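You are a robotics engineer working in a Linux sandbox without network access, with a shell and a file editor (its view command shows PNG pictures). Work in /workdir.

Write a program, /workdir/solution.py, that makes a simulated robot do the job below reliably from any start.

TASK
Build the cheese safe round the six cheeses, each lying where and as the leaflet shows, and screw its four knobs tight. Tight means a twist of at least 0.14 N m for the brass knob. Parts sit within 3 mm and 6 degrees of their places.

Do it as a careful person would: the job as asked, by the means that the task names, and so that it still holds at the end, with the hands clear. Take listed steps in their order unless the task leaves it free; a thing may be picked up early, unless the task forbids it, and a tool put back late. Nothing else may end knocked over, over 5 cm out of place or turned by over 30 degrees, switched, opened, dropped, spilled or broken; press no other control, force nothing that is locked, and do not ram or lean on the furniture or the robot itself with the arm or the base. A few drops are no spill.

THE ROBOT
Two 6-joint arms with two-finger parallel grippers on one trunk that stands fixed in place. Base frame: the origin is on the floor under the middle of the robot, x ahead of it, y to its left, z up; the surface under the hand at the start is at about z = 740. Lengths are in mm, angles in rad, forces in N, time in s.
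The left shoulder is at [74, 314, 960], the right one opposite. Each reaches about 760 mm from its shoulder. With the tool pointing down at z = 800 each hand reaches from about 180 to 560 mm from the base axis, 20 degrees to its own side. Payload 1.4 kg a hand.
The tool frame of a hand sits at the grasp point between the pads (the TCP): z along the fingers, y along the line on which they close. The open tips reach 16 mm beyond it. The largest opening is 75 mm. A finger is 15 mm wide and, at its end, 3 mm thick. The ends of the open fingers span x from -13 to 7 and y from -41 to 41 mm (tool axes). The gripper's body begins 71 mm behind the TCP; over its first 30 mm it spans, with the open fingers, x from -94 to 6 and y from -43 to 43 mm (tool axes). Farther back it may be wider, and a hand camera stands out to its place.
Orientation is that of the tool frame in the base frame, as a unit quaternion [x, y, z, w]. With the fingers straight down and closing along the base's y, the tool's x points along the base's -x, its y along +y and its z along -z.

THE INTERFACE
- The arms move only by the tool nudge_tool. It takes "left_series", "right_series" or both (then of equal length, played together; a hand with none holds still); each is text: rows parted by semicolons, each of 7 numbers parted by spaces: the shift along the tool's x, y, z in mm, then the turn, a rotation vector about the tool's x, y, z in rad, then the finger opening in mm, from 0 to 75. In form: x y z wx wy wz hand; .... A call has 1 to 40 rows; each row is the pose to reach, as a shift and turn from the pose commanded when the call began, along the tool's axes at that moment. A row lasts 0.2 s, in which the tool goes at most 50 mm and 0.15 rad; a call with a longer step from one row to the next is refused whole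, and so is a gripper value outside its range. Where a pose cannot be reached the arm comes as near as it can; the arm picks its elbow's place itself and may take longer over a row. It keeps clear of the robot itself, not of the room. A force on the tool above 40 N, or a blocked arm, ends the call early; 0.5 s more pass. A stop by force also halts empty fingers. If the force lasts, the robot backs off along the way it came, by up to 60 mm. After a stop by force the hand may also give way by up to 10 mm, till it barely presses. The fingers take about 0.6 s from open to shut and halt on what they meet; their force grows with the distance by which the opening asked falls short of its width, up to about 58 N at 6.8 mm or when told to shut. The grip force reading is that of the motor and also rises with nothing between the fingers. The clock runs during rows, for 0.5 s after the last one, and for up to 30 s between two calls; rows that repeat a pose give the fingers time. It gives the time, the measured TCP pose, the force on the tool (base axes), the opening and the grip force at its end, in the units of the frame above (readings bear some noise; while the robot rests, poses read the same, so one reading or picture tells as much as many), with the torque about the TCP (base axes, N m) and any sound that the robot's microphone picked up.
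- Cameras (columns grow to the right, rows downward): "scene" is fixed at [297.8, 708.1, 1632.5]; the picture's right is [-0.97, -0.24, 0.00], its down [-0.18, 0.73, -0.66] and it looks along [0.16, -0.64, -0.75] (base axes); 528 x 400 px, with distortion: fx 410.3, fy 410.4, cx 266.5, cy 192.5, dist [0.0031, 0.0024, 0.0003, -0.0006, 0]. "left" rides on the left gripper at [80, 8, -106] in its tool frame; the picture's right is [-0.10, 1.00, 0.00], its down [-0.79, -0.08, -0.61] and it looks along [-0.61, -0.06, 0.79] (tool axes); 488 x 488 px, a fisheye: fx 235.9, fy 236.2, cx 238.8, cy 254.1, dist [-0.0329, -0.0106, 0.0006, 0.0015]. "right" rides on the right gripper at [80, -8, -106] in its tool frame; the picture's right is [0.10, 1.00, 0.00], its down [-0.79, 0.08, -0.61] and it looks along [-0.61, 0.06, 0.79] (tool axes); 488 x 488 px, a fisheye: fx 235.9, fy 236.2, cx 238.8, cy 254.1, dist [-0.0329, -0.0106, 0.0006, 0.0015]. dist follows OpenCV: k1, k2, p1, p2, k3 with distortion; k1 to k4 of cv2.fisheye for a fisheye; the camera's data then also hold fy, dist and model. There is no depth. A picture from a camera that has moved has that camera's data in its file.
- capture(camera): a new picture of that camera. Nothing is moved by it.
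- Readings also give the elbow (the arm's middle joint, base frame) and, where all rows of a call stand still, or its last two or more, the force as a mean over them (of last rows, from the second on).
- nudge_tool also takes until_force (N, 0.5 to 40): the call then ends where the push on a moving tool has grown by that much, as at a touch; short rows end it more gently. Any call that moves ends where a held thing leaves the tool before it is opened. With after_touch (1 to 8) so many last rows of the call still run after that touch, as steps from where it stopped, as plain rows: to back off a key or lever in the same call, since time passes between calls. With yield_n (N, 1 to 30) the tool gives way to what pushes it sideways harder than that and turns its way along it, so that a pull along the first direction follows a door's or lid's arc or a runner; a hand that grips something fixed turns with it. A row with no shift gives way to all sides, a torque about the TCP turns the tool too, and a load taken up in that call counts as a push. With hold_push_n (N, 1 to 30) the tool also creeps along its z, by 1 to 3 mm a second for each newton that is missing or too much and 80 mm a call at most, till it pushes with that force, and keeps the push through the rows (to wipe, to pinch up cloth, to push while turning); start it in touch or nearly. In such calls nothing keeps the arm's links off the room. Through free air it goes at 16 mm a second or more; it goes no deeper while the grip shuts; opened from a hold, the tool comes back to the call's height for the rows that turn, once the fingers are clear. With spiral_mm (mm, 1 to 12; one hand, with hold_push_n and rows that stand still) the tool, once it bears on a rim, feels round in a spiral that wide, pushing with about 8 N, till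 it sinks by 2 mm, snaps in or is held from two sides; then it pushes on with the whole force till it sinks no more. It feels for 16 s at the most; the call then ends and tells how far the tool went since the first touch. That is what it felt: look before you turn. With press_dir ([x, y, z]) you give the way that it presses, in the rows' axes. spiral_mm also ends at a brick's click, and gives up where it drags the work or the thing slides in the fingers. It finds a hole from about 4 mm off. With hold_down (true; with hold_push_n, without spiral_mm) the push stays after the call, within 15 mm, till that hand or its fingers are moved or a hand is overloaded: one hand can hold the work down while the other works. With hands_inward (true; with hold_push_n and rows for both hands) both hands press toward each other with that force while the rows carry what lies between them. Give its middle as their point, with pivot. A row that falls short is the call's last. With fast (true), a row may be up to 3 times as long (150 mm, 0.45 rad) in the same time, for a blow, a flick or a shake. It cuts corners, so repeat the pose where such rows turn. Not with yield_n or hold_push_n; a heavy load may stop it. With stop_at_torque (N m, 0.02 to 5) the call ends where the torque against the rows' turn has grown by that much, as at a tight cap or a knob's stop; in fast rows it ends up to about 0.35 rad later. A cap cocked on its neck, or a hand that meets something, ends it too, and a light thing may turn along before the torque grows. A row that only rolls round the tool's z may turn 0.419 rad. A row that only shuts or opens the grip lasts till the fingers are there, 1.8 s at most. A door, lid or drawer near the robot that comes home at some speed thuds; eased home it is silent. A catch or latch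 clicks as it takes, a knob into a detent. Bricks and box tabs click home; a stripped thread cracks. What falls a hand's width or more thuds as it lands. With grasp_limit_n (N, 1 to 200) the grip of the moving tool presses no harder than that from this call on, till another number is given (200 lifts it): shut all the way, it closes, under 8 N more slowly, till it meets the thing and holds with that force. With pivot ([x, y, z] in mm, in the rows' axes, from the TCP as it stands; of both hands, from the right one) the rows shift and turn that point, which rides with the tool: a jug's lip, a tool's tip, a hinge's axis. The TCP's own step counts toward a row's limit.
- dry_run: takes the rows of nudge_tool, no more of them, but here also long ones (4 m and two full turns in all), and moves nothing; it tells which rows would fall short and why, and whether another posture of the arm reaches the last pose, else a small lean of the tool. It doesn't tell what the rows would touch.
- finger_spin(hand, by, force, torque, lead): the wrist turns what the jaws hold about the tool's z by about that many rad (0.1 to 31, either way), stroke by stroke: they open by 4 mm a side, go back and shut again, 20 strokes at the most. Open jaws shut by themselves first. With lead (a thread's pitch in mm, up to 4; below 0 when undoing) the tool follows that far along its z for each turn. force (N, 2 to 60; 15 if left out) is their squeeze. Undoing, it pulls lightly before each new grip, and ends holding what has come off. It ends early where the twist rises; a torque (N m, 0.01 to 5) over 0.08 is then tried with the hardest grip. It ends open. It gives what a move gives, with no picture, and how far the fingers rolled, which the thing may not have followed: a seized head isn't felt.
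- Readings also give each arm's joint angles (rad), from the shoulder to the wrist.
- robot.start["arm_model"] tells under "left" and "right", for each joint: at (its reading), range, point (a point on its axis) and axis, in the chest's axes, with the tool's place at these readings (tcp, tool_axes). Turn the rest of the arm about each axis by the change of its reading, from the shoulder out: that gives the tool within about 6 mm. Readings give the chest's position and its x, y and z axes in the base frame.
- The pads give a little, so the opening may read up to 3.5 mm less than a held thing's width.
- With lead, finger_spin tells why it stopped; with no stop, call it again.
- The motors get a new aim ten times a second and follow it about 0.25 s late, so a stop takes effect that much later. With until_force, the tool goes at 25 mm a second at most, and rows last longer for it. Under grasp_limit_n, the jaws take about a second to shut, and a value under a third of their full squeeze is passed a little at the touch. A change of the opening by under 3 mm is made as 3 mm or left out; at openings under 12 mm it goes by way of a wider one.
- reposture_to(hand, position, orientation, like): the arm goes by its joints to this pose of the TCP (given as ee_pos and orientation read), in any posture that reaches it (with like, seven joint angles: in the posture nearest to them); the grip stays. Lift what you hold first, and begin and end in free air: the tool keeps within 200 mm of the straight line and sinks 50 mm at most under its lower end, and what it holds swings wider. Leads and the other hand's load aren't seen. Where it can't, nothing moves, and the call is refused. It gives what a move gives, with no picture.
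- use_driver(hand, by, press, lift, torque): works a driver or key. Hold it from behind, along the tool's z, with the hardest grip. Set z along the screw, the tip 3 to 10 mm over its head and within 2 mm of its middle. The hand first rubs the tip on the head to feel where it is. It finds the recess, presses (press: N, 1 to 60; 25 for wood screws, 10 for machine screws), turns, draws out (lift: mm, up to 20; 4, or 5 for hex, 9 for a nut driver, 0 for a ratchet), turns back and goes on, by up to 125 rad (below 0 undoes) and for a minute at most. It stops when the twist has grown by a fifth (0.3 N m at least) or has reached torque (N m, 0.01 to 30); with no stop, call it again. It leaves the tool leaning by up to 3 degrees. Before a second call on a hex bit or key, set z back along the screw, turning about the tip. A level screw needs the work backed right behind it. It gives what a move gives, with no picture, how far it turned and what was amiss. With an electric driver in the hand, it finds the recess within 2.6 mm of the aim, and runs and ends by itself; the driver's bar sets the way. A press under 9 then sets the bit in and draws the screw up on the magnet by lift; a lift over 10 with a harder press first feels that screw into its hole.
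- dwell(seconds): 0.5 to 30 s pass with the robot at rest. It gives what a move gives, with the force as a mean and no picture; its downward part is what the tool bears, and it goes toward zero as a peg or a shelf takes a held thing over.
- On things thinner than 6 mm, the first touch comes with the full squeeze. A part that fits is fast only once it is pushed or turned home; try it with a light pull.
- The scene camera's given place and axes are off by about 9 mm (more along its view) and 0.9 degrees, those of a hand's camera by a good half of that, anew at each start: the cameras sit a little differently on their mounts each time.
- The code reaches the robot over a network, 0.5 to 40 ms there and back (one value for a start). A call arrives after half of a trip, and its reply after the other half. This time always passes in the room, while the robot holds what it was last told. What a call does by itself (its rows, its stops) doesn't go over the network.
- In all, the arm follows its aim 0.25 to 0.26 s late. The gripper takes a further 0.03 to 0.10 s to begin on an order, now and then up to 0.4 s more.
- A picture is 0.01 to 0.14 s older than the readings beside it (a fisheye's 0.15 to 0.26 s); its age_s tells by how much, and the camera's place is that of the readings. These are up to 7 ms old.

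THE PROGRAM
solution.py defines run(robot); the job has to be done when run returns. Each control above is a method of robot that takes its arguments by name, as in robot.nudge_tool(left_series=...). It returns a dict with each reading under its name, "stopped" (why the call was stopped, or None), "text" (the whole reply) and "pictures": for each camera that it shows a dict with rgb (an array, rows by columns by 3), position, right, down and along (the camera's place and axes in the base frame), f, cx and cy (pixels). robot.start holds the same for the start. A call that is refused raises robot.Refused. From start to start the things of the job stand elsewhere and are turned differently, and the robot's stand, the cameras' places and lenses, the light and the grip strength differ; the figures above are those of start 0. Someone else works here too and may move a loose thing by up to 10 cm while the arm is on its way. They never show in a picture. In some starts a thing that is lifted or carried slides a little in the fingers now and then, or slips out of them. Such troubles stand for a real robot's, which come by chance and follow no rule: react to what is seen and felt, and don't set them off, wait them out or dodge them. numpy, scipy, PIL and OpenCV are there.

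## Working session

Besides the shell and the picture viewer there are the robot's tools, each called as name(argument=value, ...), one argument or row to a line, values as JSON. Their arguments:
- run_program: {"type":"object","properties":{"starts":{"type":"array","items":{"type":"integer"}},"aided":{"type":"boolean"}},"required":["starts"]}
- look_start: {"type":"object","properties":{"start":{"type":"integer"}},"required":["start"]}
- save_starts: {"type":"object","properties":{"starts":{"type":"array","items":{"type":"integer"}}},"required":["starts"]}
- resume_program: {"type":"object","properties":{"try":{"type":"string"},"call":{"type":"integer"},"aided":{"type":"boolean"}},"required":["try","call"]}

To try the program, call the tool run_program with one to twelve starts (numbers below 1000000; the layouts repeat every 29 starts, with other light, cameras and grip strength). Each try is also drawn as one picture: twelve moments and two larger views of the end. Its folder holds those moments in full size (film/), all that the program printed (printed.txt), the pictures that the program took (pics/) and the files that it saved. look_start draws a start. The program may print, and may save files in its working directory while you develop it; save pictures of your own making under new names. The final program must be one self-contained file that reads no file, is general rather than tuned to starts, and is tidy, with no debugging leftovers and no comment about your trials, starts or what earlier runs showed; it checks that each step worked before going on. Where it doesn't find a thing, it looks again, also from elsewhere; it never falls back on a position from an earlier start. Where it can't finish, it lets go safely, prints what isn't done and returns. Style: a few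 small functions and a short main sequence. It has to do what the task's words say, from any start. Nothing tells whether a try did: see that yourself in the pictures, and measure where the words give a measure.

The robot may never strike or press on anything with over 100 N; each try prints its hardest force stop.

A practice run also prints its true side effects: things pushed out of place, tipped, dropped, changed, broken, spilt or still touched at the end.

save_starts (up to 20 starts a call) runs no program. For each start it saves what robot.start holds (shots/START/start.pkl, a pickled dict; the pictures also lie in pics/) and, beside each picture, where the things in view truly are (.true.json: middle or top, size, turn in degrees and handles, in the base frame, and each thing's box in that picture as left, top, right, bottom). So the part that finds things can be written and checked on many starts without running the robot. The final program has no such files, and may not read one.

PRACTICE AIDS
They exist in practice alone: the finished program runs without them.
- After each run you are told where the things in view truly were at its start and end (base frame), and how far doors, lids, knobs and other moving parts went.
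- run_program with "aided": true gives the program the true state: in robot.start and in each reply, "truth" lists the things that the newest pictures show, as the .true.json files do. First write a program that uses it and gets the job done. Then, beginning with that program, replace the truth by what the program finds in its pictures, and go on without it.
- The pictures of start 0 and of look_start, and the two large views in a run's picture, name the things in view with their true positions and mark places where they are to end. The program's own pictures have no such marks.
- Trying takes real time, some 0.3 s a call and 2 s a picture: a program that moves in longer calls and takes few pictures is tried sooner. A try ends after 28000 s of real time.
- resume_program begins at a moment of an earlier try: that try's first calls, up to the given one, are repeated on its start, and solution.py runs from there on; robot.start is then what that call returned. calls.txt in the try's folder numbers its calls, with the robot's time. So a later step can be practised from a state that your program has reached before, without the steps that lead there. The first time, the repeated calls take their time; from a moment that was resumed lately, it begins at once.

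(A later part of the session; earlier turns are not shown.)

```bash
cd /workdir && cat src/f_plan.py src/x_log.py src/x2.py
```

```text
# ---------------------------------------------------------------- grasps

Grasps = namedtuple("Grasps", "pick held width cost")  # tool poses in the thing's frame, as taken and once lifted


def pinch(point, yaw, tilt, lean=0.0):
    """The tool pose that puts the pads' ends round a point."""
    return pose(point, tool_frame(yaw * DEG, tilt * DEG, lean * DEG)) @ pose(-10 * EZ)


def side_grasps(height, sides, tilts=range(-20, 61, 10), skews=(0,)):
    """Grasps across upright sides, each given as (yaw, width, x, y). A skewed grasp turns the thing as it shuts."""
    for (yaw, width, x, y), half_turn, tilt, skew in itertools.product(sides, (0, 180), tilts, skews):
        point = (x, y, max(height, 4.2 + 6 * np.cos(tilt * DEG) + 6.5 * abs(np.sin(tilt * DEG))))
        yield (pinch(point, yaw + half_turn + skew, tilt), pinch(point, yaw + half_turn, tilt),
               width * (1 + abs(skew) / 75), ((tilt - 15) / 30) ** 2 + abs(skew) / 4)


def round_grasps(height, width):
    return side_grasps(height, [(yaw, width, 0, 0) for yaw in range(0, 180, 15)])


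def log_grasps():
    for yaw, tilt, lean, y in itertools.product((90, 270), range(-20, 61, 10), range(-30, 31, 15), (0, -11, 11)):
        tool = pose((0, y, 15), rot(lean * DEG * EY)) @ pinch((0, 0, 0), yaw, tilt)
        yield tool, tool, 32, ((tilt - 15) / 30) ** 2 + (lean / 15) ** 2 + abs(y) / 20


def panel_grasps(depth=18):
    """Pinches on the top bar. One that leans lets the panel swing into line with the pads as it leaves its slot."""
    for yaw, tilt, lean in itertools.product((0, 180), range(-20, 51, 10), np.array([0, 10, -10, 15, -15, 20, -20, 25, -25]) * DEG):
        held, width = pinch((0, 0, PANEL_HEIGHT + 6 - depth), yaw, tilt), 8 / np.cos(lean) + depth * abs(np.tan(lean))
        edge = np.array([0, 4 * np.sign(lean), PANEL_HEIGHT])
        swing = pose(edge, rot(lean * EX)) @ pose(-edge - np.sign(lean) * (width - 8) / 2 * EY)
        yield swing @ held, held, width, ((tilt - 15) / 30) ** 2 + (lean / 0.25) ** 2


def base_grasps():
    """Pinches on the base's walls, with one finger in a socket."""
    for (x, y), yaw, tilt in itertools.product(CORNERS, range(0, 360, 90), range(10, 51, 5)):
        out = np.sign((x, y)) * 14.25 * ((1, 0) if yaw % 180 else (0, 1))
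        tool = pinch((x + out[0], y + out[1], BASE_TOP + 3), yaw, tilt) @ pose((1, 0, -1))
        yield tool, tool, 11.5, ((tilt - 25) / 20) ** 2


def rack_grasps():
    """Pinches on the wall of the panel rack, with one finger in an outer slot."""
    for x, y, yaw, tilt, lean in itertools.product((-40, 0, 40), (-69, 69), (0, 180), (10, 25, 40), range(-20, 21, 5)):
        tool = pose((x, y, RACK_TOP - 5), rot(lean * DEG * EX)) @ pinch((0, 0, 0), yaw, tilt) @ pose(-6 * EZ)
        yield tool, tool, 14, (lean / 12) ** 2 + abs(x) / 80


GRASPS = {kind: Grasps(*map(np.array, zip(*grasps))) for kind, grasps in {
    "white": round_grasps(13, 46), "yellow": round_grasps(11, 46), "knob": round_grasps(11, 22),
    "roof": round_grasps(21, 23), "log": log_grasps(), "short": panel_grasps(), "long": panel_grasps(),
    "square": side_grasps(10, [(0, 46, 0, 0), (90, 46, 0, 0)], skews=(0, -20, 20)),
    "pyramid": side_grasps(9, [(0, 46, 0, 0), (90, 46, 0, 0)], skews=(0, -20, 20)),
    "heart": side_grasps(10, [(90, 50, 0, 8)], skews=(0, -20, 20)),
    "shelf": side_grasps(SHELF_TOP - 8, [(0, 49, 0, 0)]),
    "post": side_grasps(POST_HEIGHT - 28, [(0, 26, 0, 0), (90, 26, 0, 0)]),
    "base": base_grasps(), "panel rack": rack_grasps()}.items()}


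# ---------------------------------------------------------------- room to move

MARGINS = (1, 2, 4, 7, 12, 20)
FINGER_GAP = 5.0


class Terrain:
    """Height maps, a cell to the mm, of all that stands in the room; each is widened by one of the margins."""

    def __init__(self, fixed, things):
        top = fixed.copy()
        solids = [apply(t.pose(), s.rings.reshape(-1, 3)) for t in things for s in t.shape.solids if len(s.rings) > 1]
        for P in sorted(solids, key=lambda P: P[:, 2].max()):
            cv2.fillConvexPoly(top, cv2.convexHull(np.int32(P[:, 1::-1] - GRID[0, 0, ::-1] + 0.5)), P[:, 2].max())
        self.maps = [cv2.dilate(top, cv2.getStructuringElement(cv2.MORPH_ELLIPSE, (2 * m + 1,) * 2)) for m in MARGINS]

    def clearance(self, P, drop=0.0):
        """The widest margin that each cloud of points keeps, if they all sank by `drop`."""
        i, j = (np.clip(P[..., k] - GRID[0, 0, k] + 0.5, 0, self.maps[0].shape[k] - 1).astype(int) for k in (0, 1))
        return np.take((0, *MARGINS), sum((top[i, j] < P[..., 2] - drop).all(-1) for top in self.maps))


def placed(cloud, poses):
    return cloud @ np.swapaxes(poses[..., :3, :3], -1, -2) + poses[..., None, :3, 3]


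def hand_cloud(opening):
    """Points on the hand for one or many openings."""
    clouds = [SHAPES[kind].cloud for kind in ("finger+", "finger-", "palm")]
    side = np.repeat([0.5, -0.5, 0], [len(c) for c in clouds])
    return np.vstack(clouds) + np.multiply.outer(opening, side)[..., None] * EY


HAND_SAG = np.clip(0.06 * np.linalg.norm(hand_cloud(0) - 16 * EZ, axis=1), 0.5, 8)


def above(tools, by):
    """Poses drawn back from grasps: upward, and a little along the fingers."""
    return shifted(tools, by * unit(EZ - 0.8 * tools[..., :3, 2]))


def awkwardness(arm, tools, opening, rise, terrain=None):
    """A cost for each tool pose that grows near the arm's limits and near obstacles; infinite where it won't do."""
    margin = np.min([arm.reach(T) for T in (tools, shifted(tools, rise * EZ), above(tools, 35))], 0)
    cost = np.where(margin > 0.05, 0.15 / np.maximum(margin, 0.05), np.inf)
    for T in arm.blocked:
        cost += 4 * (np.linalg.norm((tools - T)[..., :3, :] * (200, 200, 200, 1), axis=(-1, -2)) < 130)
    if terrain:
        fits = np.isfinite(cost)
        cloud = hand_cloud(np.broadcast_to(opening, cost.shape)[fits])
        room = np.min([terrain.clearance(placed(cloud, T), HAND_SAG) for T in (tools[fits], above(tools[fits], 20))], 0)
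        cost[fits] += np.where(room > 0, 8 / np.maximum(room, 1), np.inf)
    return cost


def arm_balls(arm, q):
    """Centres of balls of 50 mm radius that cover an arm and its hand."""
    points, axes, T = chain(arm.side, q + arm.error(arm.load))
    hand = [(-44, 0, -125), (-44, 0, -75), (-10, 0, -30), (25, 0, -125), (85, 0, -120)]
    return apply(arm.foot.pose(), np.vstack([link_balls(points, axes)[0], apply(T, hand)]))


def path_room(arm, path, terrain):
    """The least clearance along a path, as a share of what is wanted there; less is wanted near its ends."""
    tools, cloud = np.array([arm.pose_at(q) for q in path]), hand_cloud(max(arm.width, arm.opening))
    if arm.held:
        cloud = np.vstack([cloud, apply(arm.held.local(), arm.held.shape.cloud)])
    P = placed(cloud, tools)
    wanted = 0.12 * np.minimum(*(np.linalg.norm(P - end, axis=2).max(1) for end in P[[0, -1]]))
    share = terrain.clearance(P, np.minimum(wanted, 15)[:, None]) / np.clip(wanted, 0.1, 12)
    for other in arm.belief.arms:
        if other is not arm:
            mine = np.concatenate([P[:, ::8], [arm_balls(arm, q) for q in path]], 1)
            apart = np.linalg.norm(mine[:, :, None] - arm_balls(other, other.q), axis=3).min(2) - 50
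            apart[:, P[:, ::8].shape[1]:] -= 50
            share = np.minimum(share, apart.min(1) / np.clip(wanted, 0.1, 25))
    return share[wanted > 1.5].min(initial=1)


def route(arm, goal, terrain):
    """A smooth path in joint space to a pose; it rises over what is in the way."""
    ends, rng = np.array([ik(arm.side, arm.aim)[0], arm.joints_for(goal)]), np.random.default_rng(0)
    t, best = np.linspace(0, 1, 41)[:, None], (0, None)
    blend = np.array([1, 5, 10, 10, 5, 1]) * t ** np.arange(6) * (1 - t) ** np.arange(5, -1, -1)
    for n in range(80):
        vias = []
        for q in ends:
            T, rise = fk(arm.side, q), min(25 * n, 260) * rng.uniform(0.2, 1)
            inward = unit(((60, 300 * arm.side, 0) - T[:3, 3]) * (1, 1, 0)) * rng.uniform(-0.1, 0.7)
            via = ik(arm.side, shifted(T, rise * (EZ + inward)))[0]
            vias += [np.clip(via, Q_LOW + (0, 0, 0.35, 0, 0, 0), Q_HIGH - 0.03)] * 2
        path = blend @ [ends[0], *vias, ends[1]]
        best = max(best, (path_room(arm, path, terrain), path), key=lambda option: option[0])
        if best[0] > 0.95 - n / 100:
            return best[1]
    raise Trouble("no free path for the %s arm" % arm.hand)


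import pickle, time, os, io, json
class Spy:
    def __init__(s, robot, n=0): s.r, s.start, s.Refused, s.log, s.n = robot, robot.start, robot.Refused, [robot.start], n
    def __getattr__(s, name):
        def call(**kw):
            s.n += 1
            r = getattr(s.r, name)(**kw); k = dict(r, call=name, args=kw, n=s.n)
            k.pop("pictures", None)
            if "t" in r: Spy.t = r["t"]
            if r.get("stopped") or "out of reach" in r.get("text", ""): note("!!", r.get("stopped"), [l for l in r["text"].split("\n") if "reach" in l])
            s.log.append(k); s.last = r; return r
        return call
Spy.t, Spy.robot = 0, None
T0 = time.time()
np.set_printoptions(precision=2, suppress=True, linewidth=200)
def note(*a):
    with open("notes.txt", "a") as f:
        print("[%4d %5.0f]" % (Spy.robot.n, Spy.t), *[round(float(x), 2) if isinstance(x, (float, np.floating)) else x for x in a], file=f)
Picture.__getstate__ = lambda s: {k: v for k, v in s.__dict__.items() if k != "rgb"}
Picture.__setstate__ = lambda s, d: s.__dict__.update(d, rgb=cv2.GaussianBlur(d["raw"].astype(np.float32), (0, 0), 0.6))
class Dump(pickle.Pickler):
    def persistent_id(s, o):
        if isinstance(o, Spy): return "robot"
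        if isinstance(o, dict) and "left_ee_pos" in o and "pictures" in o: return "start"
        if isinstance(o, Shape): return "shape:" + next(k for k, v in SHAPES.items() if v is o)
        if isinstance(o, type) and globals().get(o.__name__) is o and o.__module__ == Spy.__module__: return "class:" + o.__name__
class Load(pickle.Unpickler):
    def persistent_load(s, k):
        return Spy.robot if k == "robot" else getattr(Spy.robot, "start", None) if k == "start" else SHAPES[k[6:]] if k.startswith("shape:") else globals()[k[6:]]
def checkpoint(job, name):
    import gzip
    with gzip.open("ck_%s.pkl" % name, "wb", 1) as f: Dump(f).dump((Spy.robot.n, job))
    note("CHECKPOINT", name)
def restore(path):
    import gzip
    n, job = Load(gzip.open(path, "rb")).load()
    if Spy.robot: Spy.robot.n = n
    job.map_room(job.table)
    return job
def snap(picture, bodies):
    os.makedirs("snaps", exist_ok=True)
    rows = []
    for b, (i, s) in visible_edges(picture, bodies).items():
        uv, nrm, J = edge_geometry(picture, b, i); o, w = search_edges(picture, uv, nrm, s, np.full(len(i), .7))
        rows.append((b.kind, uv.astype(np.float32), w.astype(np.float16)))
    pickle.dump((cv2.imencode(".jpg", picture.raw[..., ::-1], [1, 95])[1], rows), open("snaps/%04d.pkl" % Spy.robot.n, "wb"))
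def brief(T):
    return np.append(T[:3, 3], rotvec(T[:3, :3]) / DEG).round(1)
def run(robot):
    conf = json.load(open("/workdir/tmp/conf.json"))
    Spy.robot = robot = Spy(robot)
    try:
        job = restore(conf["load"]) if conf.get("load") else None
        experiment(robot, job)
    except Exception:
        import traceback; note(traceback.format_exc()); print(traceback.format_exc()[-600:])
    finally:
        pickle.dump(robot.log[1:], open("log.pkl", "wb")); note("real time", time.time() - T0, "cpu", time.process_time())
def experiment(robot, job):
    stage = json.load(open("/workdir/tmp/conf.json")).get("load", "ck_none.pkl").split("ck_")[-1][:-4]
    if job is None:
        job = Job(robot); survey(job); checkpoint(job, "survey")
    for arm in job.arms:
        arm.__dict__.setdefault("blocked", []); arm.reply = robot.start if stage != "none" else arm.reply
    job.__dict__.setdefault("rack", job.things[4])
    try:
        if stage in ("none", "survey", "cleared"):
            persist(job, bring_base); checkpoint(job, "based")
        build(job)
        note("ALL DONE")
    except Trouble as trouble:
        note("NOT DONE", trouble); checkpoint(job, "failed")
    stand_clear(job)
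    for t in job.things:
        if t.parent is job.base: note("final", t.kind, brief(t.local()))
```

```bash
cd /workdir && cat src/g_job.py
```

```text
# ---------------------------------------------------------------- the work place

VIEWS = (((420, 60, 1070), -9, 30, 0), ((400, 170, 1020), -50, 25, 10), ((340, 60, 990), 14, 8, -8),
         ((330, 330, 1010), 6, 10, 0), ((440, 380, 1010), -6, 32, 0), ((390, 430, 1000), -75, 15, 20))
SPOTS = [(x, y, TABLE) for x in (270, 480, 680) for y in (-100, 150, -350, 400)]
CHEESES = ("pyramid", "white", "yellow", "heart", "log", "square")
SMALL = CHEESES + ("knob",)
PANELS = ("short", "long")


class Job:
    """The arms, the things, and the room round them."""

    def __init__(self, robot):
        self.belief = Belief()
        self.arms = self.left, self.right = [Arm(robot, self.belief, hand) for hand in SIDE]
        kinds = ("base", "roof", "shelf", "post rack", "panel rack", *CHEESES) + ("knob", "post") * 4 + PANELS * 2
        self.things = self.belief.things = [Frame(self.belief, kind) for kind in kinds]
        self.base, self.roof, self.shelf, post_rack, self.rack = self.things[:5]
        for post, x in zip(self.all("post"), (-75, -25, 25, 75)):
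            post.put(post_rack, flat(x, 0, POST_RACK_TOP), spread(0.5, 0.5, 0.5, 0.7, 0.7, 2))
        for panel, y in zip(self.all("short") + self.all("long"), (-57, -19, 19, 57)):
            panel.put(self.rack, flat(0, y, 6), spread(3, 0.5, 0.5, 1, 0.2, 0.3))
        self.table = self.fixed = None

    def all(self, *kinds):
        return [t for t in self.things if t.kind in kinds]

    def on_table(self):
        return [t for t in self.things if t.known and t.parent is None]

    def missing(self):
        return [t for t in self.things if not t.known]

    def map_room(self, table):
        """Notes where the table is, and keeps the hands off the leaflet, the wall and the robot's own body."""
        x, y = np.moveaxis(GRID, 2, 0)
        tall = (~table & (x > np.percentile(x[table], 35))) | (np.hypot(x - 65, np.abs(y) - 300) < 85)
        top = np.where(tall, 1100, np.where((x < 150) & (np.abs(y) < 450), 915, TABLE))
        self.table, self.fixed = table, np.int16(np.kron(top, np.ones((int(CELL),) * 2)))

    def terrain(self, *without):
        standing = [t for t in self.belief.bodies() if t in self.things and t.parent not in self.arms]
        return Terrain(self.fixed, [t for t in standing if t not in without])

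    def go(self, arm, T):
        arm.follow(route(arm, T, self.terrain()))

    def park(self, arm):
        if gap(arm.pose(), parking(arm))[0] > 30:
            self.go(arm, parking(arm))

    def make_way(self, arm):
        self.park(self.right if arm is self.left else self.left)

    def catch_up(self):
        """Sets the arms' models back to the present after work on older pictures."""
        for arm in self.arms:
            arm.read(arm.reply)


def parking(arm):
    return pose((300, 500 * arm.side, 1010), tool_frame(0.5 * arm.side, 0.2))


# ---------------------------------------------------------------- looking

def sweep(arm, T):
    """Goes to a pose high over the table."""
    arm.follow(np.linspace(ik(arm.side, arm.aim)[0], arm.joints_for(T), 20))


def overview(arm):
    for (x, y, z), yaw, tilt, lean in VIEWS:
        sweep(arm, pose((x, y * arm.side - 40, z), tool_frame(yaw * arm.side * DEG, tilt * DEG, lean * arm.side * DEG)))
        yield arm.look()
    sweep(arm, parking(arm))


def survey(job):
    """Photographs the table with both hands, calibrates them on the base, and finds the things."""
    sweep(job.left, parking(job.left))
    right, left = list(overview(job.right)), list(overview(job.left))
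    for own in (right, left):
        best_fit(own[0].recall(), own[0].arm.parts, 12, 0.8)
        find([job.base], own[:1], sigma=lying(30, 8))
        note(np.array([best_fit(picture.recall(), picture.arm.parts + [job.base], 8) for picture in own]))
    note(np.array([best_fit(picture.recall(), [job.base], 8) for picture in right]))
    for kinds, least in ((("roof", "shelf"), 0.5), (("post rack",), 0.5), (("panel rack",), 0.5), (SMALL, 0.62), (SMALL, 0.55)):
        missing = [t for t in job.missing() if t.kind in kinds]
        if missing:
            find(missing, right + left, least)
    job.map_room(Overhead(right + left).table_top(job.on_table()))
    job.catch_up()
    note("MISSING", [t.kind for t in job.missing()])


def view(job, spot, count):
    """Moves the handier arm to look at a spot from several sides, and gives that arm at each."""
    tools = np.array([pose(spot, tool_frame(yaw * DEG, tilt * DEG)) @ pose((-24, 0, -217))
                      for yaw in range(0, 360, 20) for tilt in range(-15, 46, 15)])
    terrain, eyes = job.terrain(), tools[:, :3] @ (80, 0, -106, 1)
    arm, cost = min(((arm, awkwardness(arm, tools, 75, 0, terrain)) for arm in job.arms), key=lambda option: option[1].min())
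    job.make_way(arm)
    for _ in range(count):
        if np.isfinite(cost.min()):
            job.go(arm, tools[cost.argmin()])
            cost += 2 * np.exp(-np.sum((eyes - eyes[cost.argmin()]) ** 2, 1) / 150 ** 2)
            yield arm


def search(job):
    """Looks for the missing things: where they were last, and then all over the table."""
    last = [(*t.pose()[:2, 3], TABLE) for t in job.missing() if t.pose()[2, 3] > 0]
    for spot in last + SPOTS:
        if job.missing():
            note("SEARCH", [t.kind for t in job.missing()], np.array(spot))
            pictures = []
            for arm in view(job, spot, 2):
                pictures.append(arm.look())
                fit(pictures[-1], arm.parts + job.on_table())
            if pictures:
                find(job.missing(), pictures, 0.5, table=job.table)
                job.catch_up()
    if job.missing():
        raise Trouble("the %s is nowhere to be seen" % job.missing()[0].kind)


def observe(arm, thing, *others):
    """Fits the things to a new picture, allowing that the first has shifted; tells how well that one matched."""
    picture, belief, bodies = arm.look(), arm.belief, [thing, *others, *arm.parts]
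    loose = thing.parent if "rack" in str(getattr(thing.parent, "kind", "")) else thing
    sigma = spread(4, 0.3, 4, 0.5, 5, 0.5) if thing is arm.held else lying(6, 4)
    mean, cov, results, rng = belief.mean, belief.cov, [], np.random.default_rng(0)
    for width, scatter in ((0, 0), (1, 0), (1, 1), (1, 1), (2, 2), (2, 2)):
        if not results or max(results, key=lambda result: result[0])[0] < 0.68:
            belief.mean, belief.cov, jolt = mean, cov, 0 * mean
            loose.loosen(width * sigma)
            jolt[loose.index] = rng.normal(0, scatter * sigma)
            scores = fit(picture, bodies, 7 + 2 * width, jolt=jolt)
            results.append((overall([scores.get(thing, (0, 0))]) - 0.08 * bool(width), belief.mean, belief.cov, width, scores))
    match, belief.mean, belief.cov, width, scores = max(results, key=lambda result: result[0])
    snap(picture, bodies)
    note("  see", arm.hand, *["%s %.2f/%d" % (t.kind, *v) for t, v in scores.items()], "WIDE %.2f" % results[0][0] if width else "")
    return match


# ---------------------------------------------------------------- choosing how to move a thing

Move = namedtuple("Move", "cost arm grasp goal")
TURNS = {"knob": 12, "white": 12, "yellow": 12, "square": 4, "pyramid": 4, "heart": 1, "post": 1}
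LIFT = {"post": 24, "short": 21, "long": 21}
DROP = {"post": 30, "short": 120, "long": 120, "shelf": 50, "roof": 32, "knob": 22}
FORCE = {"post": 40, "short": 25, "long": 25, "shelf": 30, "roof": 45, "knob": 42}
GENTLE = 3.5
DETOUR = 9.0  # what it costs to set a thing down on the way and take it anew


def alike(kind, T):
    """All poses in which a thing looks the same as in this one."""
    n = TURNS.get(kind, 2)
    return np.array([T @ flat(0, 0, 0, 2 * np.pi * k / n) for k in range(n)])


def taking(arm, kind, T, terrain=None):
    grasps = GRASPS[kind]
    return grasps.cost + awkwardness(arm, T[..., None, :, :] @ grasps.pick, grasps.width + 2 * FINGER_GAP, LIFT.get(kind, 10), terrain)


def leaving(arm, kind, goals, g=slice(None), terrain=None, rise=None):
    return awkwardness(arm, goals @ GRASPS[kind].held[g], GRASPS[kind].width[g] + 6, rise or DROP.get(kind, 35), terrain)


def plan_move(job, thing, goals, penalty=0.0, rise=None):
    """The easiest arm, grasp and goal by which to move a thing in one go."""
    terrain, best = job.terrain(thing), Move(np.inf, None, None, None)
    for arm in job.arms:
        take = taking(arm, thing.kind, thing.pose(), terrain)
        usable = np.flatnonzero(np.isfinite(take))
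        before = take[usable] + np.reshape(penalty, (-1, 1)) + np.zeros((len(goals), 1))
        bound = before + leaving(arm, thing.kind, goals[:, None], usable, rise=rise)
        for chunk in np.array_split(np.argsort(bound, None), bound.size // 100 + 1):
            k, u = np.unravel_index(chunk, bound.shape) if bound.size else ([], [])
            if not len(k) or bound[k[0], u[0]] + 0.4 > best.cost or np.isinf(bound[k[0], u[0]]):
                break
            cost = before[k, u] + leaving(arm, thing.kind, goals[k], usable[u], terrain, rise)
            if cost.min() < best.cost:
                best = Move(cost.min(), arm, usable[u[cost.argmin()]], goals[k[cost.argmin()]])
    return best


def distances(mask):
    """How far each cell of the grid lies inside a mask."""
    return cv2.distanceTransform(np.uint8(mask), cv2.DIST_L2, 3) * CELL


def stopovers(job, thing, goals, keep_free=False):
    """Free places on the table for a thing, and what it would cost to go on from each to one of its goals."""
    kind, radius = thing.kind, np.linalg.norm(thing.shape.cloud[:, :2], axis=1).max()
    edge, room = distances(job.table) - radius, distances(~(covered([t for t in job.on_table() if t is not thing]) | keep_free)) - radius
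    spots = np.argwhere(((edge > 15) & (room > (15 if kind in SMALL else 4)))[::7, ::7] & (GRID[::7, ::7, 0] < 640)) * 7
    spots = spots[np.argsort(np.linalg.norm(GRID[tuple(spots.T)] - (thing.pose()[:2, 3] + goals[0, :2, 3]) / 2, axis=1))]
    spots = spots[:480:1 + min(len(spots), 479) // 160]
    if not len(spots):
        raise Trouble("there is no room on the table for the " + kind)
    yaws = [0] if TURNS.get(kind) == 12 else np.arange(0, 2 * np.pi / TURNS.get(kind, 2) - 0.1, np.pi / 6)
    stops = np.array([flat(*GRID[i, j], TABLE + TENON * (kind == "post"), yaw) for i, j in spots for yaw in yaws])
    terrain = job.terrain(thing)
    onward = np.min([(taking(arm, kind, stops) + np.min([leaving(arm, kind, goal, terrain=terrain) for goal in goals], 0)).min(1)
                     for arm in job.arms], 0)
    cost = np.minimum(onward, 50) + np.repeat(60 / np.clip(room[tuple(spots.T)], 20, 60), len(yaws))
    stops = np.array([alike(kind, T) for T in stops])
    return stops.reshape(-1, 4, 4), np.repeat(cost, stops.shape[1])


# ---------------------------------------------------------------- taking and leaving

def reach_for(job, arm, thing, g):
    """Brings the open fingers round a thing, after a close look at it."""
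    grasps, root = GRASPS[thing.kind], thing if thing.parent in (None, job.base) else thing.parent
    arm.opening = grasps.width[g] + 2 * FINGER_GAP
    back = max(35, thing.shape.high[2] - grasps.pick[g, 2, 3] + 32)
    for _ in range(3):
        before = thing.pose()
        job.go(arm, above(before @ grasps.pick[g], back))
        root.loosen(lying(2, 2))
        if thing.kind in PANELS:
            thing.loosen(spread(1.5, 0.3, 0, 2, 0, 0))
        if observe(arm, thing, *[t for t in root.with_riders() if t is not thing]) < 0.36:
            root.known, root.parent = False, None
            raise Trouble("the %s is not where it was" % thing.kind)
        note("  moved", brief(inv(before) @ thing.pose()))
        if gap(before, thing.pose())[0] < 9:
            break
    T = thing.pose() @ grasps.pick[g]
    arm.line(T)
    arm.settle(T)
    note("  at grasp", brief(inv(T) @ arm.pose()), "lag", arm.lag())


def pick(job, move, thing):
    """Takes a thing up. A panel is held loosely till it has left its slot and swung into line."""
    if move.arm is None:
        raise Trouble("the %s is out of reach" % thing.kind)
    arm, g, grasps, force = move.arm, move.grasp, GRASPS[thing.kind], FORCE.get(thing.kind, GENTLE)
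    note("PICK", thing.kind, move.cost, arm.hand, g, "tilt", np.arccos(-grasps.pick[g][2, 2]) / DEG, brief(thing.pose())[:2], "->", brief(move.goal))
    job.make_way(arm)
    reach_for(job, arm, thing, g)
    before = thing.pose()
    off = inv(arm.pose()) @ before @ grasps.pick[g]
    arm.grip(1.5 if thing.kind in PANELS else force)
    note("  grip", arm.width, arm.reply[arm.hand + "_grip_force"])
    if not 0.6 * grasps.width[g] - 2 < arm.width < grasps.width[g] + 6:
        raise Trouble("the fingers missed the " + thing.kind)
    slip = twist(np.array([off[0, 3], 0, off[2, 3], 0, rotvec(off[:3, :3])[1], 0]))
    arm.held = thing.put(arm, slip @ inv(grasps.held[g]), spread(1.5, 0.5, 1.5, 1, 2, 1), pose(10 * EZ))
    T, swing = shifted(arm.pose(), LIFT.get(thing.kind, 8) * EZ), (thing.pose() - before)[:3, 3] * (1, 1, 0)
    arm.line(T, 6)
    arm.line(above(shifted(T, -swing), 25), grasp_limit_n=force)
    observe(arm, thing)
    note("  in hand", job.belief.mean[thing.index] / spread(1, 1, 1, 1, 1, 1), "lag", arm.lag(), arm.width, arm.reply[arm.hand + "_grip_force"])
    return arm


def holding(arm, goal, height=0.0):
    """The tool pose that holds the thing in the hand at some height over its goal."""
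    return shifted(goal, height * EZ) @ inv(arm.held.local())


def check_hold(arm, *others):
    """Looks at the held thing, which may have slid in the fingers, and at what it is to be set on."""
    arm.held.loosen(spread(0.4, 0.1, 0.4, 0.1, 0.4, 0.1))
    return observe(arm, arm.held, *others)


def release(arm, parent, local, sigma):
    """Lets go of a thing that has come to rest about at this pose, draws the hand back and looks at it."""
    thing, arm.held = arm.held, None
    thing.put(parent, local, sigma)
    arm.open(arm.width + 7)
    arm.line(above(arm.pose(), max(35, thing.shape.high[2] - (arm.pose() - thing.pose())[2, 3] + 28)))
    if observe(arm, thing, *[t for t in (parent.with_riders() if parent else []) if t is not thing]) < 0.3:
        thing.put(None, thing.pose(), sigma).known = False
        raise Trouble("the %s is not where it was set" % thing.kind)
    note("  left at", brief(inv(local) @ thing.local()))


def lay(job, arm, parent, local):
    """Sets the held thing down on the table (no parent) or on the base."""
    thing, others = arm.held, parent.with_riders() if parent else []

    def goal():
        return parent.pose() @ local if parent else local
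    job.go(arm, holding(arm, goal(), DROP.get(thing.kind, 35) + 8 if parent else 30))
    check_hold(arm, *others)
    arm.line(holding(arm, goal(), 5), 8)
    if parent:
        arm.settle(holding(arm, goal(), 4))
        check_hold(arm, *others)
    arm.settle(holding(arm, goal(), 2.5), 0.5, 4)
    note("  over", brief(inv(goal()) @ thing.pose()))
    arm.nudge(-3.8 * EZ, step=2)
    T = inv(goal()) @ thing.pose()
    note("  down", brief(T), "lag", arm.lag())
    release(arm, parent, local @ flat(*T[:2, 3], 0, yaw_of(T)), lying(1.2, 2))


def set_aside(job, thing, goals, keep_free=False):
    """Moves a thing to a free spot on the table from which it can go on to one of its goals."""
    move = plan_move(job, thing, *stopovers(job, thing, goals, keep_free), rise=30)
    lay(job, pick(job, move, thing), None, move.goal)


def put_down(job, arm):
    """Frees a hand by setting what it holds on the table."""
    stops, cost = stopovers(job, arm.held, arm.held.pose()[None])
    near = np.argsort(cost + awkwardness(arm, stops @ inv(arm.held.local()), 0, 30))[:400]
    cost = cost[near] + awkwardness(arm, stops[near] @ inv(arm.held.local()), arm.width + 7, 30, job.terrain())
    if np.isinf(cost.min()):
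        raise Trouble("there is no place to set down the " + arm.held.kind)
    lay(job, arm, None, stops[near[cost.argmin()]])


def draw_back(job, arm):
    """Takes a hand up into free air, and notes whether it still holds its thing."""
    if arm.held:
        arm.grip(FORCE.get(arm.held.kind, GENTLE))
    if arm.held and arm.width < 4:
        arm.held.put(None, arm.held.pose(), lying(1, 1)).known, arm.held = False, None
    if not arm.held and arm.opening == 0:
        arm.open(arm.width + 8)
    terrain, cloud = job.terrain(), hand_cloud(arm.width)
    if arm.held:
        cloud = np.vstack([cloud, apply(arm.held.local(), arm.held.shape.cloud)])
    tools = np.array([shifted(arm.pose(), h * EZ) if arm.held else above(arm.pose(), h) for h in range(0, 141, 10)])
    clear = (terrain.clearance(placed(cloud, tools), 8) > 2) | (arm.reach(tools) < 0.03)
    if clear.argmax():
        arm.line(tools[clear.argmax()], 6)


def persist(job, step, *args):
    """Carries out a step; after a trouble, frees the hands, finds what is lost and tries anew."""
    for attempt in range(6):
        try:
            for arm in job.arms if attempt else ():
                draw_back(job, arm)
                if arm.held:
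                    put_down(job, arm)
            search(job)
            return step(job, *args)
        except (Trouble, job.left.robot.Refused) as trouble:
            print("Trouble:", trouble)
            note("TROUBLE", trouble)
    raise Trouble("a step failed time and again")
```

```bash
cd /workdir && cat src/h_main.py
```

```text
# ---------------------------------------------------------------- bringing the base and the panels within reach

PLACES = {  # in the base's frame, in the leaflet's order
    "pyramid": [flat(0, 0, BASE_TOP)], "white": [flat(-52, 0, BASE_TOP)], "yellow": [flat(52, 0, BASE_TOP)],
    "shelf": [flat(0, 0, BASE_TOP)], "heart": [flat(-52, 0, BASE_TOP + SHELF_TOP)],
    "log": [flat(0, 0, BASE_TOP + SHELF_TOP)], "square": [flat(52, 0, BASE_TOP + SHELF_TOP)],
    "post": [flat(*corner, BASE_TOP, k * np.pi / 2) for k, corner in enumerate(CORNERS)],
    "short": [flat(x, 0, BASE_TOP, np.pi / 2) for x in (-100, 100)], "long": [flat(0, y, BASE_TOP) for y in (-75, 75)],
    "roof": [flat(0, 0, BASE_TOP + POST_HEIGHT)],
    "knob": [flat(*corner, BASE_TOP + POST_HEIGHT + ROOF_THICK) for corner in CORNERS]}


def least_sum(cost):
    """For costs by thing and place, the least total and the thing that it gives to each place."""
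    orders = np.array(list(itertools.permutations(range(len(cost)))))
    totals = cost[orders, np.arange(len(cost))].sum(1)
    return totals.min(0), orders[totals.argmin(0)]


def building_cost(job, kind, sites):
    """For each site of the base, what it would cost to bring the things of a kind to their places."""
    cost = np.full((len(PLACES[kind]),) * 2 + (len(sites),), 60.0)
    for arm in job.arms:
        take = np.array([taking(arm, kind, thing.pose()) for thing in job.all(kind)])
        leave = np.array([np.min([leaving(arm, kind, (sites @ T)[:, None]) for T in alike(kind, place)[:4]], 0) for place in PLACES[kind]])
        cost = np.minimum(cost, (np.minimum(take, DETOUR + 2 * GRASPS[kind].cost)[:, None, None] + leave).min(-1))
    return least_sum(cost)[0]


def least_distance(distance, thing, poses):
    """The least value of a map along a thing's outline, for each pose."""
    outline = thing.shape.cloud[thing.shape.cloud[:, 2] < 1][::2]
    cells = np.int32((placed(outline, poses)[..., :2] - GRID[0, 0]) / CELL + 0.5).clip(0, np.array(distance.shape) - 1)
    return distance[cells[..., 0], cells[..., 1]].min(-1)


def choose_site(job):
    """Where on the table the safe is easiest to build."""
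    base, start = job.base, job.base.pose()
    sites = np.array([flat(x, y, TABLE, yaw_of(start) + turn * DEG) for x in range(330, 560, 15)
                      for y in range(-220, 130, 15) for turn in range(-30, 31, 15)])
    room = distances(~covered([t for t in job.on_table() if t.kind not in SMALL + ("base",)]))
    sites = sites[(least_distance(distances(job.table), base, sites) > 5) & (least_distance(room, base, sites) > 15)]
    ways = np.array([[between(start, site, t) for t in np.linspace(0.15, 1, 7)] for site in sites])
    cost = 100.0 * (least_distance(room, base, ways).min(1) < min(10, least_distance(room, base, start) - 3))
    cost += 60 / least_distance(room, base, sites) + np.linalg.norm(sites[:, :3, 3] - start[:3, 3], axis=1) / 50
    cost += sum(building_cost(job, kind, sites) for kind in ("post", *PANELS))
    for place in PLACES["knob"]:
        cost += np.min([600 / np.maximum(stroke_angles(arm, sites @ place).max(-1), 10) for arm in job.arms], 0)
    note("site", brief(sites[cost.argmin()]), cost.min(), len(sites))
    return sites[cost.argmin()]


def slide(job, thing, walls, goal):
    """Slides a thing over the table; each hand pinches one of its walls."""
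    for arm, g in walls.items():
        reach_for(job, arm, thing, g)
        arm.nudge(-2.5 * EZ)
        arm.grip(60 if thing is job.base else 25)
        note("  grip", arm.width)
        if abs(arm.width - GRASPS[thing.kind].width[g]) > 4:
            raise Trouble("the fingers missed the wall of the " + thing.kind)
    holds, start = {arm: inv(thing.pose()) @ arm.pose() for arm in walls}, thing.pose()
    n = int(max(gap(start, goal)[0] / 9, gap(start, goal)[1] / 0.03)) + 3
    try:
        play({arm: [arm.aim_for(between(start, goal, t) @ hold) for t in eased(n)] for arm, hold in holds.items()})
        for _ in range(4):
            misses = {arm: arm.miss(goal @ hold)[0] * (1, 1, 0) for arm, hold in holds.items()}
            note("  pulled", *misses.values(), *[arm.lag() for arm in holds], *[arm.width for arm in holds])
            if np.abs([*misses.values()]).max() > 3:
                play({arm: [shifted(arm.aim, miss * t) for t in eased(4)] for arm, miss in misses.items()})
        play({arm: [between(arm.aim, fk(arm.side, arm.q), t) for t in eased(3)] for arm in holds})
    finally:
        poses = [arm.pose() @ inv(hold) for arm, hold in holds.items()]
        T = between(poses[0], poses[-1], 0.5)
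        thing.put(None, flat(*T[:2, 3], TABLE, yaw_of(T)), lying(4, 2))
    for arm, g in walls.items():
        arm.open(GRASPS[thing.kind].width[g] + 6)
        arm.line(above(arm.pose(), 50))
        observe(arm, *thing.with_riders())
    note("  slid to", brief(thing.pose()), brief(goal))


def plan_pull(job, site):
    """A wall for each hand, and the pose up to which they can pull the base toward its site."""
    grasps, terrain = GRASPS["base"], job.terrain(job.base)
    way = np.array([between(job.base.pose(), site, t) for t in np.linspace(0, 1, 6)])
    tools = way[:, None] @ grasps.pick
    left, right = (np.maximum.accumulate(awkwardness(arm, tools, 22, 0, terrain) + grasps.cost) for arm in job.arms)
    for k in range(len(way) - 1, 0, -1):
        cost = left[k][:, None] + right[k]
        for pair in zip(*np.unravel_index(np.argsort(cost, None)[:np.isfinite(cost).sum()], cost.shape)):
            balls = [np.array([arm_balls(arm, arm.joints_for(tools[n, g])) for n in (0, k)]) for arm, g in zip(job.arms, pair)]
            if np.linalg.norm(balls[0][:, None] - balls[1][:, :, None], axis=3).min() > 125:
                note("PULL", k, pair, cost[pair])
                return dict(zip(job.arms, pair)), way[k]
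    raise Trouble("the base is out of reach")


def lane_to(job, site):
    """The part of the table that the base sweeps on its way to its site."""
    swept = np.any([covered([job.base], between(job.base.pose(), site, t)) for t in np.linspace(0, 1, 12)], 0)
    return distances(~swept) < 22


def clear_away(job, thing, site):
    if (covered([thing]) & lane_to(job, site)).any():
        set_aside(job, thing, alike(thing.kind, site @ PLACES[thing.kind][0]), lane_to(job, site))


def pull_base(job, site):
    for _ in range(3):
        if gap(job.base.pose(), site)[0] > 12 or gap(job.base.pose(), site)[1] > 0.1:
            for thing in job.all(*SMALL):
                clear_away(job, thing, site)
            for arm in job.arms:
                job.park(arm)
            slide(job, job.base, *plan_pull(job, site))


def bring_base(job):
    """Clears the way, and pulls the base to where the arms can reach all round it."""
    site = choose_site(job)
    for thing in sorted(job.all(*SMALL), key=lambda t: t.pose()[0, 3]):
        persist(job, clear_away, thing, site)
    checkpoint(job, "cleared")
    persist(job, pull_base, site)


def turn_rack(job, home):
    """Slides the panel rack a little from its first place, if that makes its last panels easier to take."""
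    rack, arm, start = job.rack, job.left, job.rack.pose()
    poses = np.array([start] + [shifted(home @ flat(0, 0, 0, turn * DEG), rot(way * DEG * EZ) @ (far, 0, 0))
                                for far in (15, 32) for way in range(90, 271, 30) for turn in range(-21, 22, 7)])
    cost = sum(np.minimum(taking(arm, t.kind, poses @ t.local()).min(1), 30) for t in rack.with_riders() if t is not rack)
    room = distances(~covered([t for t in job.on_table() if t is not rack]))
    ways = np.array([[between(start, T, t) for t in (0.3, 0.6, 1)] for T in poses])
    cost[1:] += 3 + 100 * (least_distance(room, rack, ways).min(1) < min(8, least_distance(room, rack, start) - 2))[1:]
    terrain = job.terrain(rack)
    holds = taking(arm, rack.kind, start, terrain) + np.array([taking(arm, rack.kind, T) for T in poses])
    cost[1:] += 0.1 * holds.min(1)[1:]
    note("RACK", cost[0], cost.min(), brief(inv(home) @ poses[cost.argmin()]))
    if cost.argmin():
        job.make_way(arm)
        slide(job, rack, {arm: holds[cost.argmin()].argmin()}, poses[cost.argmin()])


# ---------------------------------------------------------------- building

DEPTH = {"post": TENON, "short": POST_HEIGHT, "long": POST_HEIGHT, "roof": STUD, "knob": STUD - ROOF_THICK}
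PLAY = {"post": spread(0.8, 0.8, 0.3, 0.6, 0.6, 2), "short": spread(1, 0.6, 0.3, 0.5, 0.2, 0.5),
        "long": spread(1, 0.6, 0.3, 0.5, 0.2, 0.4), "roof": lying(1, 0.5), "knob": spread(1, 1, 1, 1, 1, 0)}
THREAD = 6.0  # how high a knob sits on its stud before it is turned
PROBES = [(0, 0), (0, 0)] + [r * np.array([np.cos(a), np.sin(a)]) for r, n in ((1.3, 6), (2.6, 10))
                             for a in np.arange(n) * 2 * np.pi / n]


def guides_of(job, kind, local):
    """The posts along which a part slides to its place."""
    reach = {"post": 0, "knob": 20, "roof": 150}.get(kind, 110)
    return [p for p in job.all("post") if p.parent is job.base and np.linalg.norm((p.local() - local)[:2, 3]) < reach]


def mouth(job, local, guides):
    """A place on the base, shifted and turned as the tops of the guiding posts lean."""
    if not guides:
        return job.base.pose() @ local
    tops = np.array([apply(post.local(), POST_HEIGHT * EZ)[:2] for post in guides])
    there, here = tops @ (1, 1j), (np.sign(tops) * CORNERS[2]) @ (1, 1j)
    turn = np.angle(np.sum((there - there.mean()) * np.conj(here - here.mean())))
    shift = there.mean() - here.mean() * np.exp(1j * turn)
    return job.base.pose() @ flat(shift.real, shift.imag, 0, turn) @ local


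def enter(job, arm, local):
    """Feels the held part into the mouth of its socket, grooves or holes, with a look at each try."""
    thing, depth, guides = arm.held, DEPTH[arm.held.kind], guides_of(job, arm.held.kind, local)
    goal, others = mouth(job, local, guides), job.base.with_riders()
    aside = {"post": 8 * unit((goal - job.base.pose())[:3, 3] * (1, 1, 0)),
             "roof": 80 * unit(holding(arm, goal)[:3, 0] * (1, 1, 0))}.get(thing.kind, np.zeros(3))
    hover = holding(arm, shifted(goal, aside), depth + 16)
    job.go(arm, hover if arm.reach(hover) > 0.04 else holding(arm, goal, depth + 16))
    for post in guides:
        post.loosen(0.5 * PLAY["post"])
    check_hold(arm, *others)
    note("  over", brief(inv(mouth(job, local, guides)) @ thing.pose()))
    if thing is job.roof:
        arm.line(holding(arm, mouth(job, local, guides), depth + 14))
    arm.line(holding(arm, mouth(job, local, guides), depth + 4), 8)
    check_hold(arm, *others)
    for x, y in PROBES:
        arm.settle(holding(arm, shifted(mouth(job, local, guides), (x, y, 0)), depth + 2.5), 0.5)
        note("  try", x, y, brief(inv(mouth(job, local, guides)) @ thing.pose()))
        arm.nudge(-8.5 * EZ, step=2)
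        lag = arm.lag()
        check_hold(arm, *others)
        note("   ->", brief(inv(mouth(job, local, guides)) @ thing.pose()), lag)
        if (thing.pose() - job.base.pose() @ local)[2, 3] < depth - 3.8:
            return
        arm.nudge(8.5 * EZ)
    raise Trouble("the %s won't go in" % thing.kind)


def plug(job, arm, local):
    """Puts the held part into its place and lowers it till it bears."""
    thing, rest = arm.held, THREAD * (arm.held.kind == "knob")
    enter(job, arm, local)
    goal = shifted(job.base.pose() @ local, rest * EZ)
    for _ in range(12):
        height = (thing.pose() - goal)[2, 3]
        if height > 10 and arm.lag()[2] > -5:
            arm.line(holding(arm, goal, max(height - 35, 4)), 7)
        elif height > -1.5 and arm.lag()[2] > (-2.5 if height < 2 else -7):
            arm.nudge(-2.5 * EZ)
    check_hold(arm, *job.base.with_riders())
    note("  home", brief(inv(goal) @ thing.pose()), arm.lag())
    if (thing.pose() - goal)[2, 3] > 3:
        raise Trouble("the %s sticks on its way down" % thing.kind)
    release(arm, job.base, shifted(local, rest * EZ), PLAY[thing.kind])


def sits(job, thing, place, slack=0.0):
    """Whether a thing is in a place; what is plugged in is held there by its fit."""
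    if not thing.known or thing.parent is not job.base:
        return False
    shift, turn = min((gap(thing.local(), T) for T in alike(thing.kind, place)), key=lambda miss: miss[1])
    return shift < 12 if thing.kind in DEPTH else shift < 1.9 + slack and (turn < (3.5 + slack) * DEG or TURNS.get(thing.kind) == 12)


def left_to_do(job, kind, slack=0.0):
    """The things of a kind that are not in a place, and the places that are not filled."""
    return ([t for t in job.all(kind) if not any(sits(job, t, T, slack) for T in PLACES[kind])],
            [T for T in PLACES[kind] if not any(sits(job, t, T, slack) for t in job.all(kind))])


def next_move(job, kind):
    """Pairs the things of a kind with their places, and tells which to move first, where to and how."""
    things, places = left_to_do(job, kind)
    moves = [[plan_move(job, thing, alike(kind, job.base.pose() @ T)) for T in places] for thing in things]
    order = least_sum(np.minimum([[move.cost for move in row] for row in moves], DETOUR + 3))[1]

    def urgency(option):
        thing, place, move = option
        near, far = (np.linalg.norm(T[:2, 3] - (60, 300)) for T in (thing.pose(), job.base.pose() @ place))
        return (near if kind in PANELS else 1000 * (move.cost > DETOUR + 3) - far) - 2000 * (thing.parent is None)
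    return min(((things[i], places[j], moves[i][j]) for j, i in enumerate(order)), key=urgency)


def install(job, kind):
    """Brings one more thing of a kind to its place; by way of the table, if no grasp suits both ends."""
    thing, place, move = next_move(job, kind)
    for detours in range(2):
        if move.cost > (DETOUR + 3 if thing.parent is not job.base and not detours else 40):
            set_aside(job, thing, alike(kind, job.base.pose() @ place))
            move = plan_move(job, thing, alike(kind, job.base.pose() @ place))
    local = min(alike(kind, place), key=lambda T: gap(job.base.pose() @ T, move.goal)[1]) if move.arm else None
    arm = pick(job, move, thing)
    for attempt in range(2):
        try:
            return plug(job, arm, local) if kind in DEPTH else lay(job, arm, job.base, local)
        except Trouble as trouble:
            note("trouble", trouble)
            draw_back(job, arm)
            if attempt or not arm.held:
                raise


def place_all(job, kind):
    """Brings all things of a kind to their places, and sets right what has come to lie askew."""
    for attempt in range(len(PLACES[kind]) + 4):
        if not left_to_do(job, kind, 0.3 * max(attempt - 1, 0))[0]:
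            return
        persist(job, install, kind)
    raise Trouble("the %s won't sit in its place" % kind)


# ---------------------------------------------------------------- the knobs

STROKES = np.array([[pinch((0, 0, 13), yaw, tilt) for yaw in range(360, -360, -10)] for tilt in range(-20, 41, 10)])
TIGHT = 0.19  # N m, with a margin over the 0.14 asked for


def stroke_angles(arm, places):
    """For each tilt of the hand, the longest stroke round a knob in degrees, less a little for the tilt."""
    free, run, longest = arm.reach(places[..., None, None, :, :] @ STROKES) > 0.1, 0, 0
    for k in range(free.shape[-1]):
        run = (run + 10) * free[..., k]
        longest = np.maximum(longest, run)
    return np.minimum(longest - 10, 220) - np.abs(np.arange(-20, 41, 10))


def plan_stroke(job, place):
    """The arm and the run of tool poses that turn a knob farthest in one stroke."""
    arm = max(job.arms, key=lambda arm: stroke_angles(arm, place).max())
    tools = place @ STROKES[stroke_angles(arm, place).argmax()]
    stops = np.flatnonzero(np.r_[True, arm.reach(tools) <= 0.1, True])
    k = np.diff(stops).argmax()
    if stops[k + 1] - stops[k] < 6:
        raise Trouble("a knob is out of reach")
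    return arm, tools[stops[k]:stops[k + 1] - 1]


def wrench(arm, path):
    """Turns the knob on slowly with a full grip, and tells the twist that it bears."""
    arm.grip(55)
    play({arm: [fk(arm.side, q) for q in np.linspace(path[0], path[1], 4)]})
    twists = []
    for k in (1, 2, 3):
        arm.follow(path[k:k + 2], 0.5)
        twists.append(arm.reply[arm.hand + "_moment"][2])
    return twists


def screw(job, knob):
    """Screws a knob down stroke by stroke till it is tight; the pads slip before the thread could strip."""
    seat = min(PLACES["knob"], key=lambda T: gap(T, knob.local())[0])
    arm, tools = plan_stroke(job, flat(*knob.pose()[:2, 3], (job.base.pose() @ seat)[2, 3]))
    note("SCREW", arm.hand, len(tools) * 10 - 10, np.arccos(-tools[0][2, 2]) / DEG)
    job.make_way(arm)
    arm.opening, before = 33.0, knob.pose()
    for T in (tools[-1], tools[0]):
        job.go(arm, above(T, 30))
        observe(arm, knob, *[t for t in job.base.with_riders() if t is not knob])
    path = np.array([arm.joints_for(T) for T in shifted(tools, (knob.pose() - before)[:3, 3] * (1, 1, 0))])
    arm.glide(fk(arm.side, path[0]))
    for stroke in range(int(3600 / (10 * len(path) - 10)) + 2):
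        arm.grip(FORCE["knob"])
        if abs(arm.width - 21) > 3:
            raise Trouble("the fingers missed a knob")
        snug = arm.follow(path, 2, stop_at_torque=0.15)
        k = np.linalg.norm(path - arm.q, axis=1).argmin()
        note("  stroke", stroke, k, snug, arm.width, arm.reply[arm.hand + "_moment"][2], arm.lag())
        arm.open(33)
        arm.follow(np.vstack([ik(arm.side, arm.aim)[0], path[k::-1]]), 2)
        if snug:
            twists = wrench(arm, path)
            note("  twists", twists, "after turns", (stroke * (len(path) - 1) + k) / 36)
            arm.open(33)
            arm.follow(path[4::-1], 2)
            if np.median(twists) > TIGHT:
                knob.put(job.base, flat(*knob.local()[:2, 3], seat[2, 3]), spread(1, 1, 3, 1, 1, 0))
                arm.line(above(arm.pose(), 35))
                observe(arm, knob, job.roof)
                note("  knob at", brief(inv(seat) @ knob.local()))
                return
    raise Trouble("a knob doesn't come tight")


# ---------------------------------------------------------------- the job

def build(job):
    rack_home = job.rack.pose()
    for kind in PLACES:
        if kind == "long" and job.all("long")[-1].parent is job.rack:
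            persist(job, turn_rack, rack_home)
        place_all(job, kind)
        checkpoint(job, kind)
    for knob in job.all("knob"):
        persist(job, screw, knob)


def stand_clear(job):
    """Sets down what the hands hold and parks them."""
    for arm in job.arms:
        try:
            draw_back(job, arm)
            if arm.held:
                put_down(job, arm)
            job.park(arm)
        except Trouble as trouble:
            print("The %s hand could not be parked: %s" % (arm.hand, trouble))


def run(robot):
    job = Job(robot)
    survey(job)
    try:
        persist(job, bring_base)
        build(job)
    except Trouble as trouble:
        print("Not done:", trouble)
    stand_clear(job)
```

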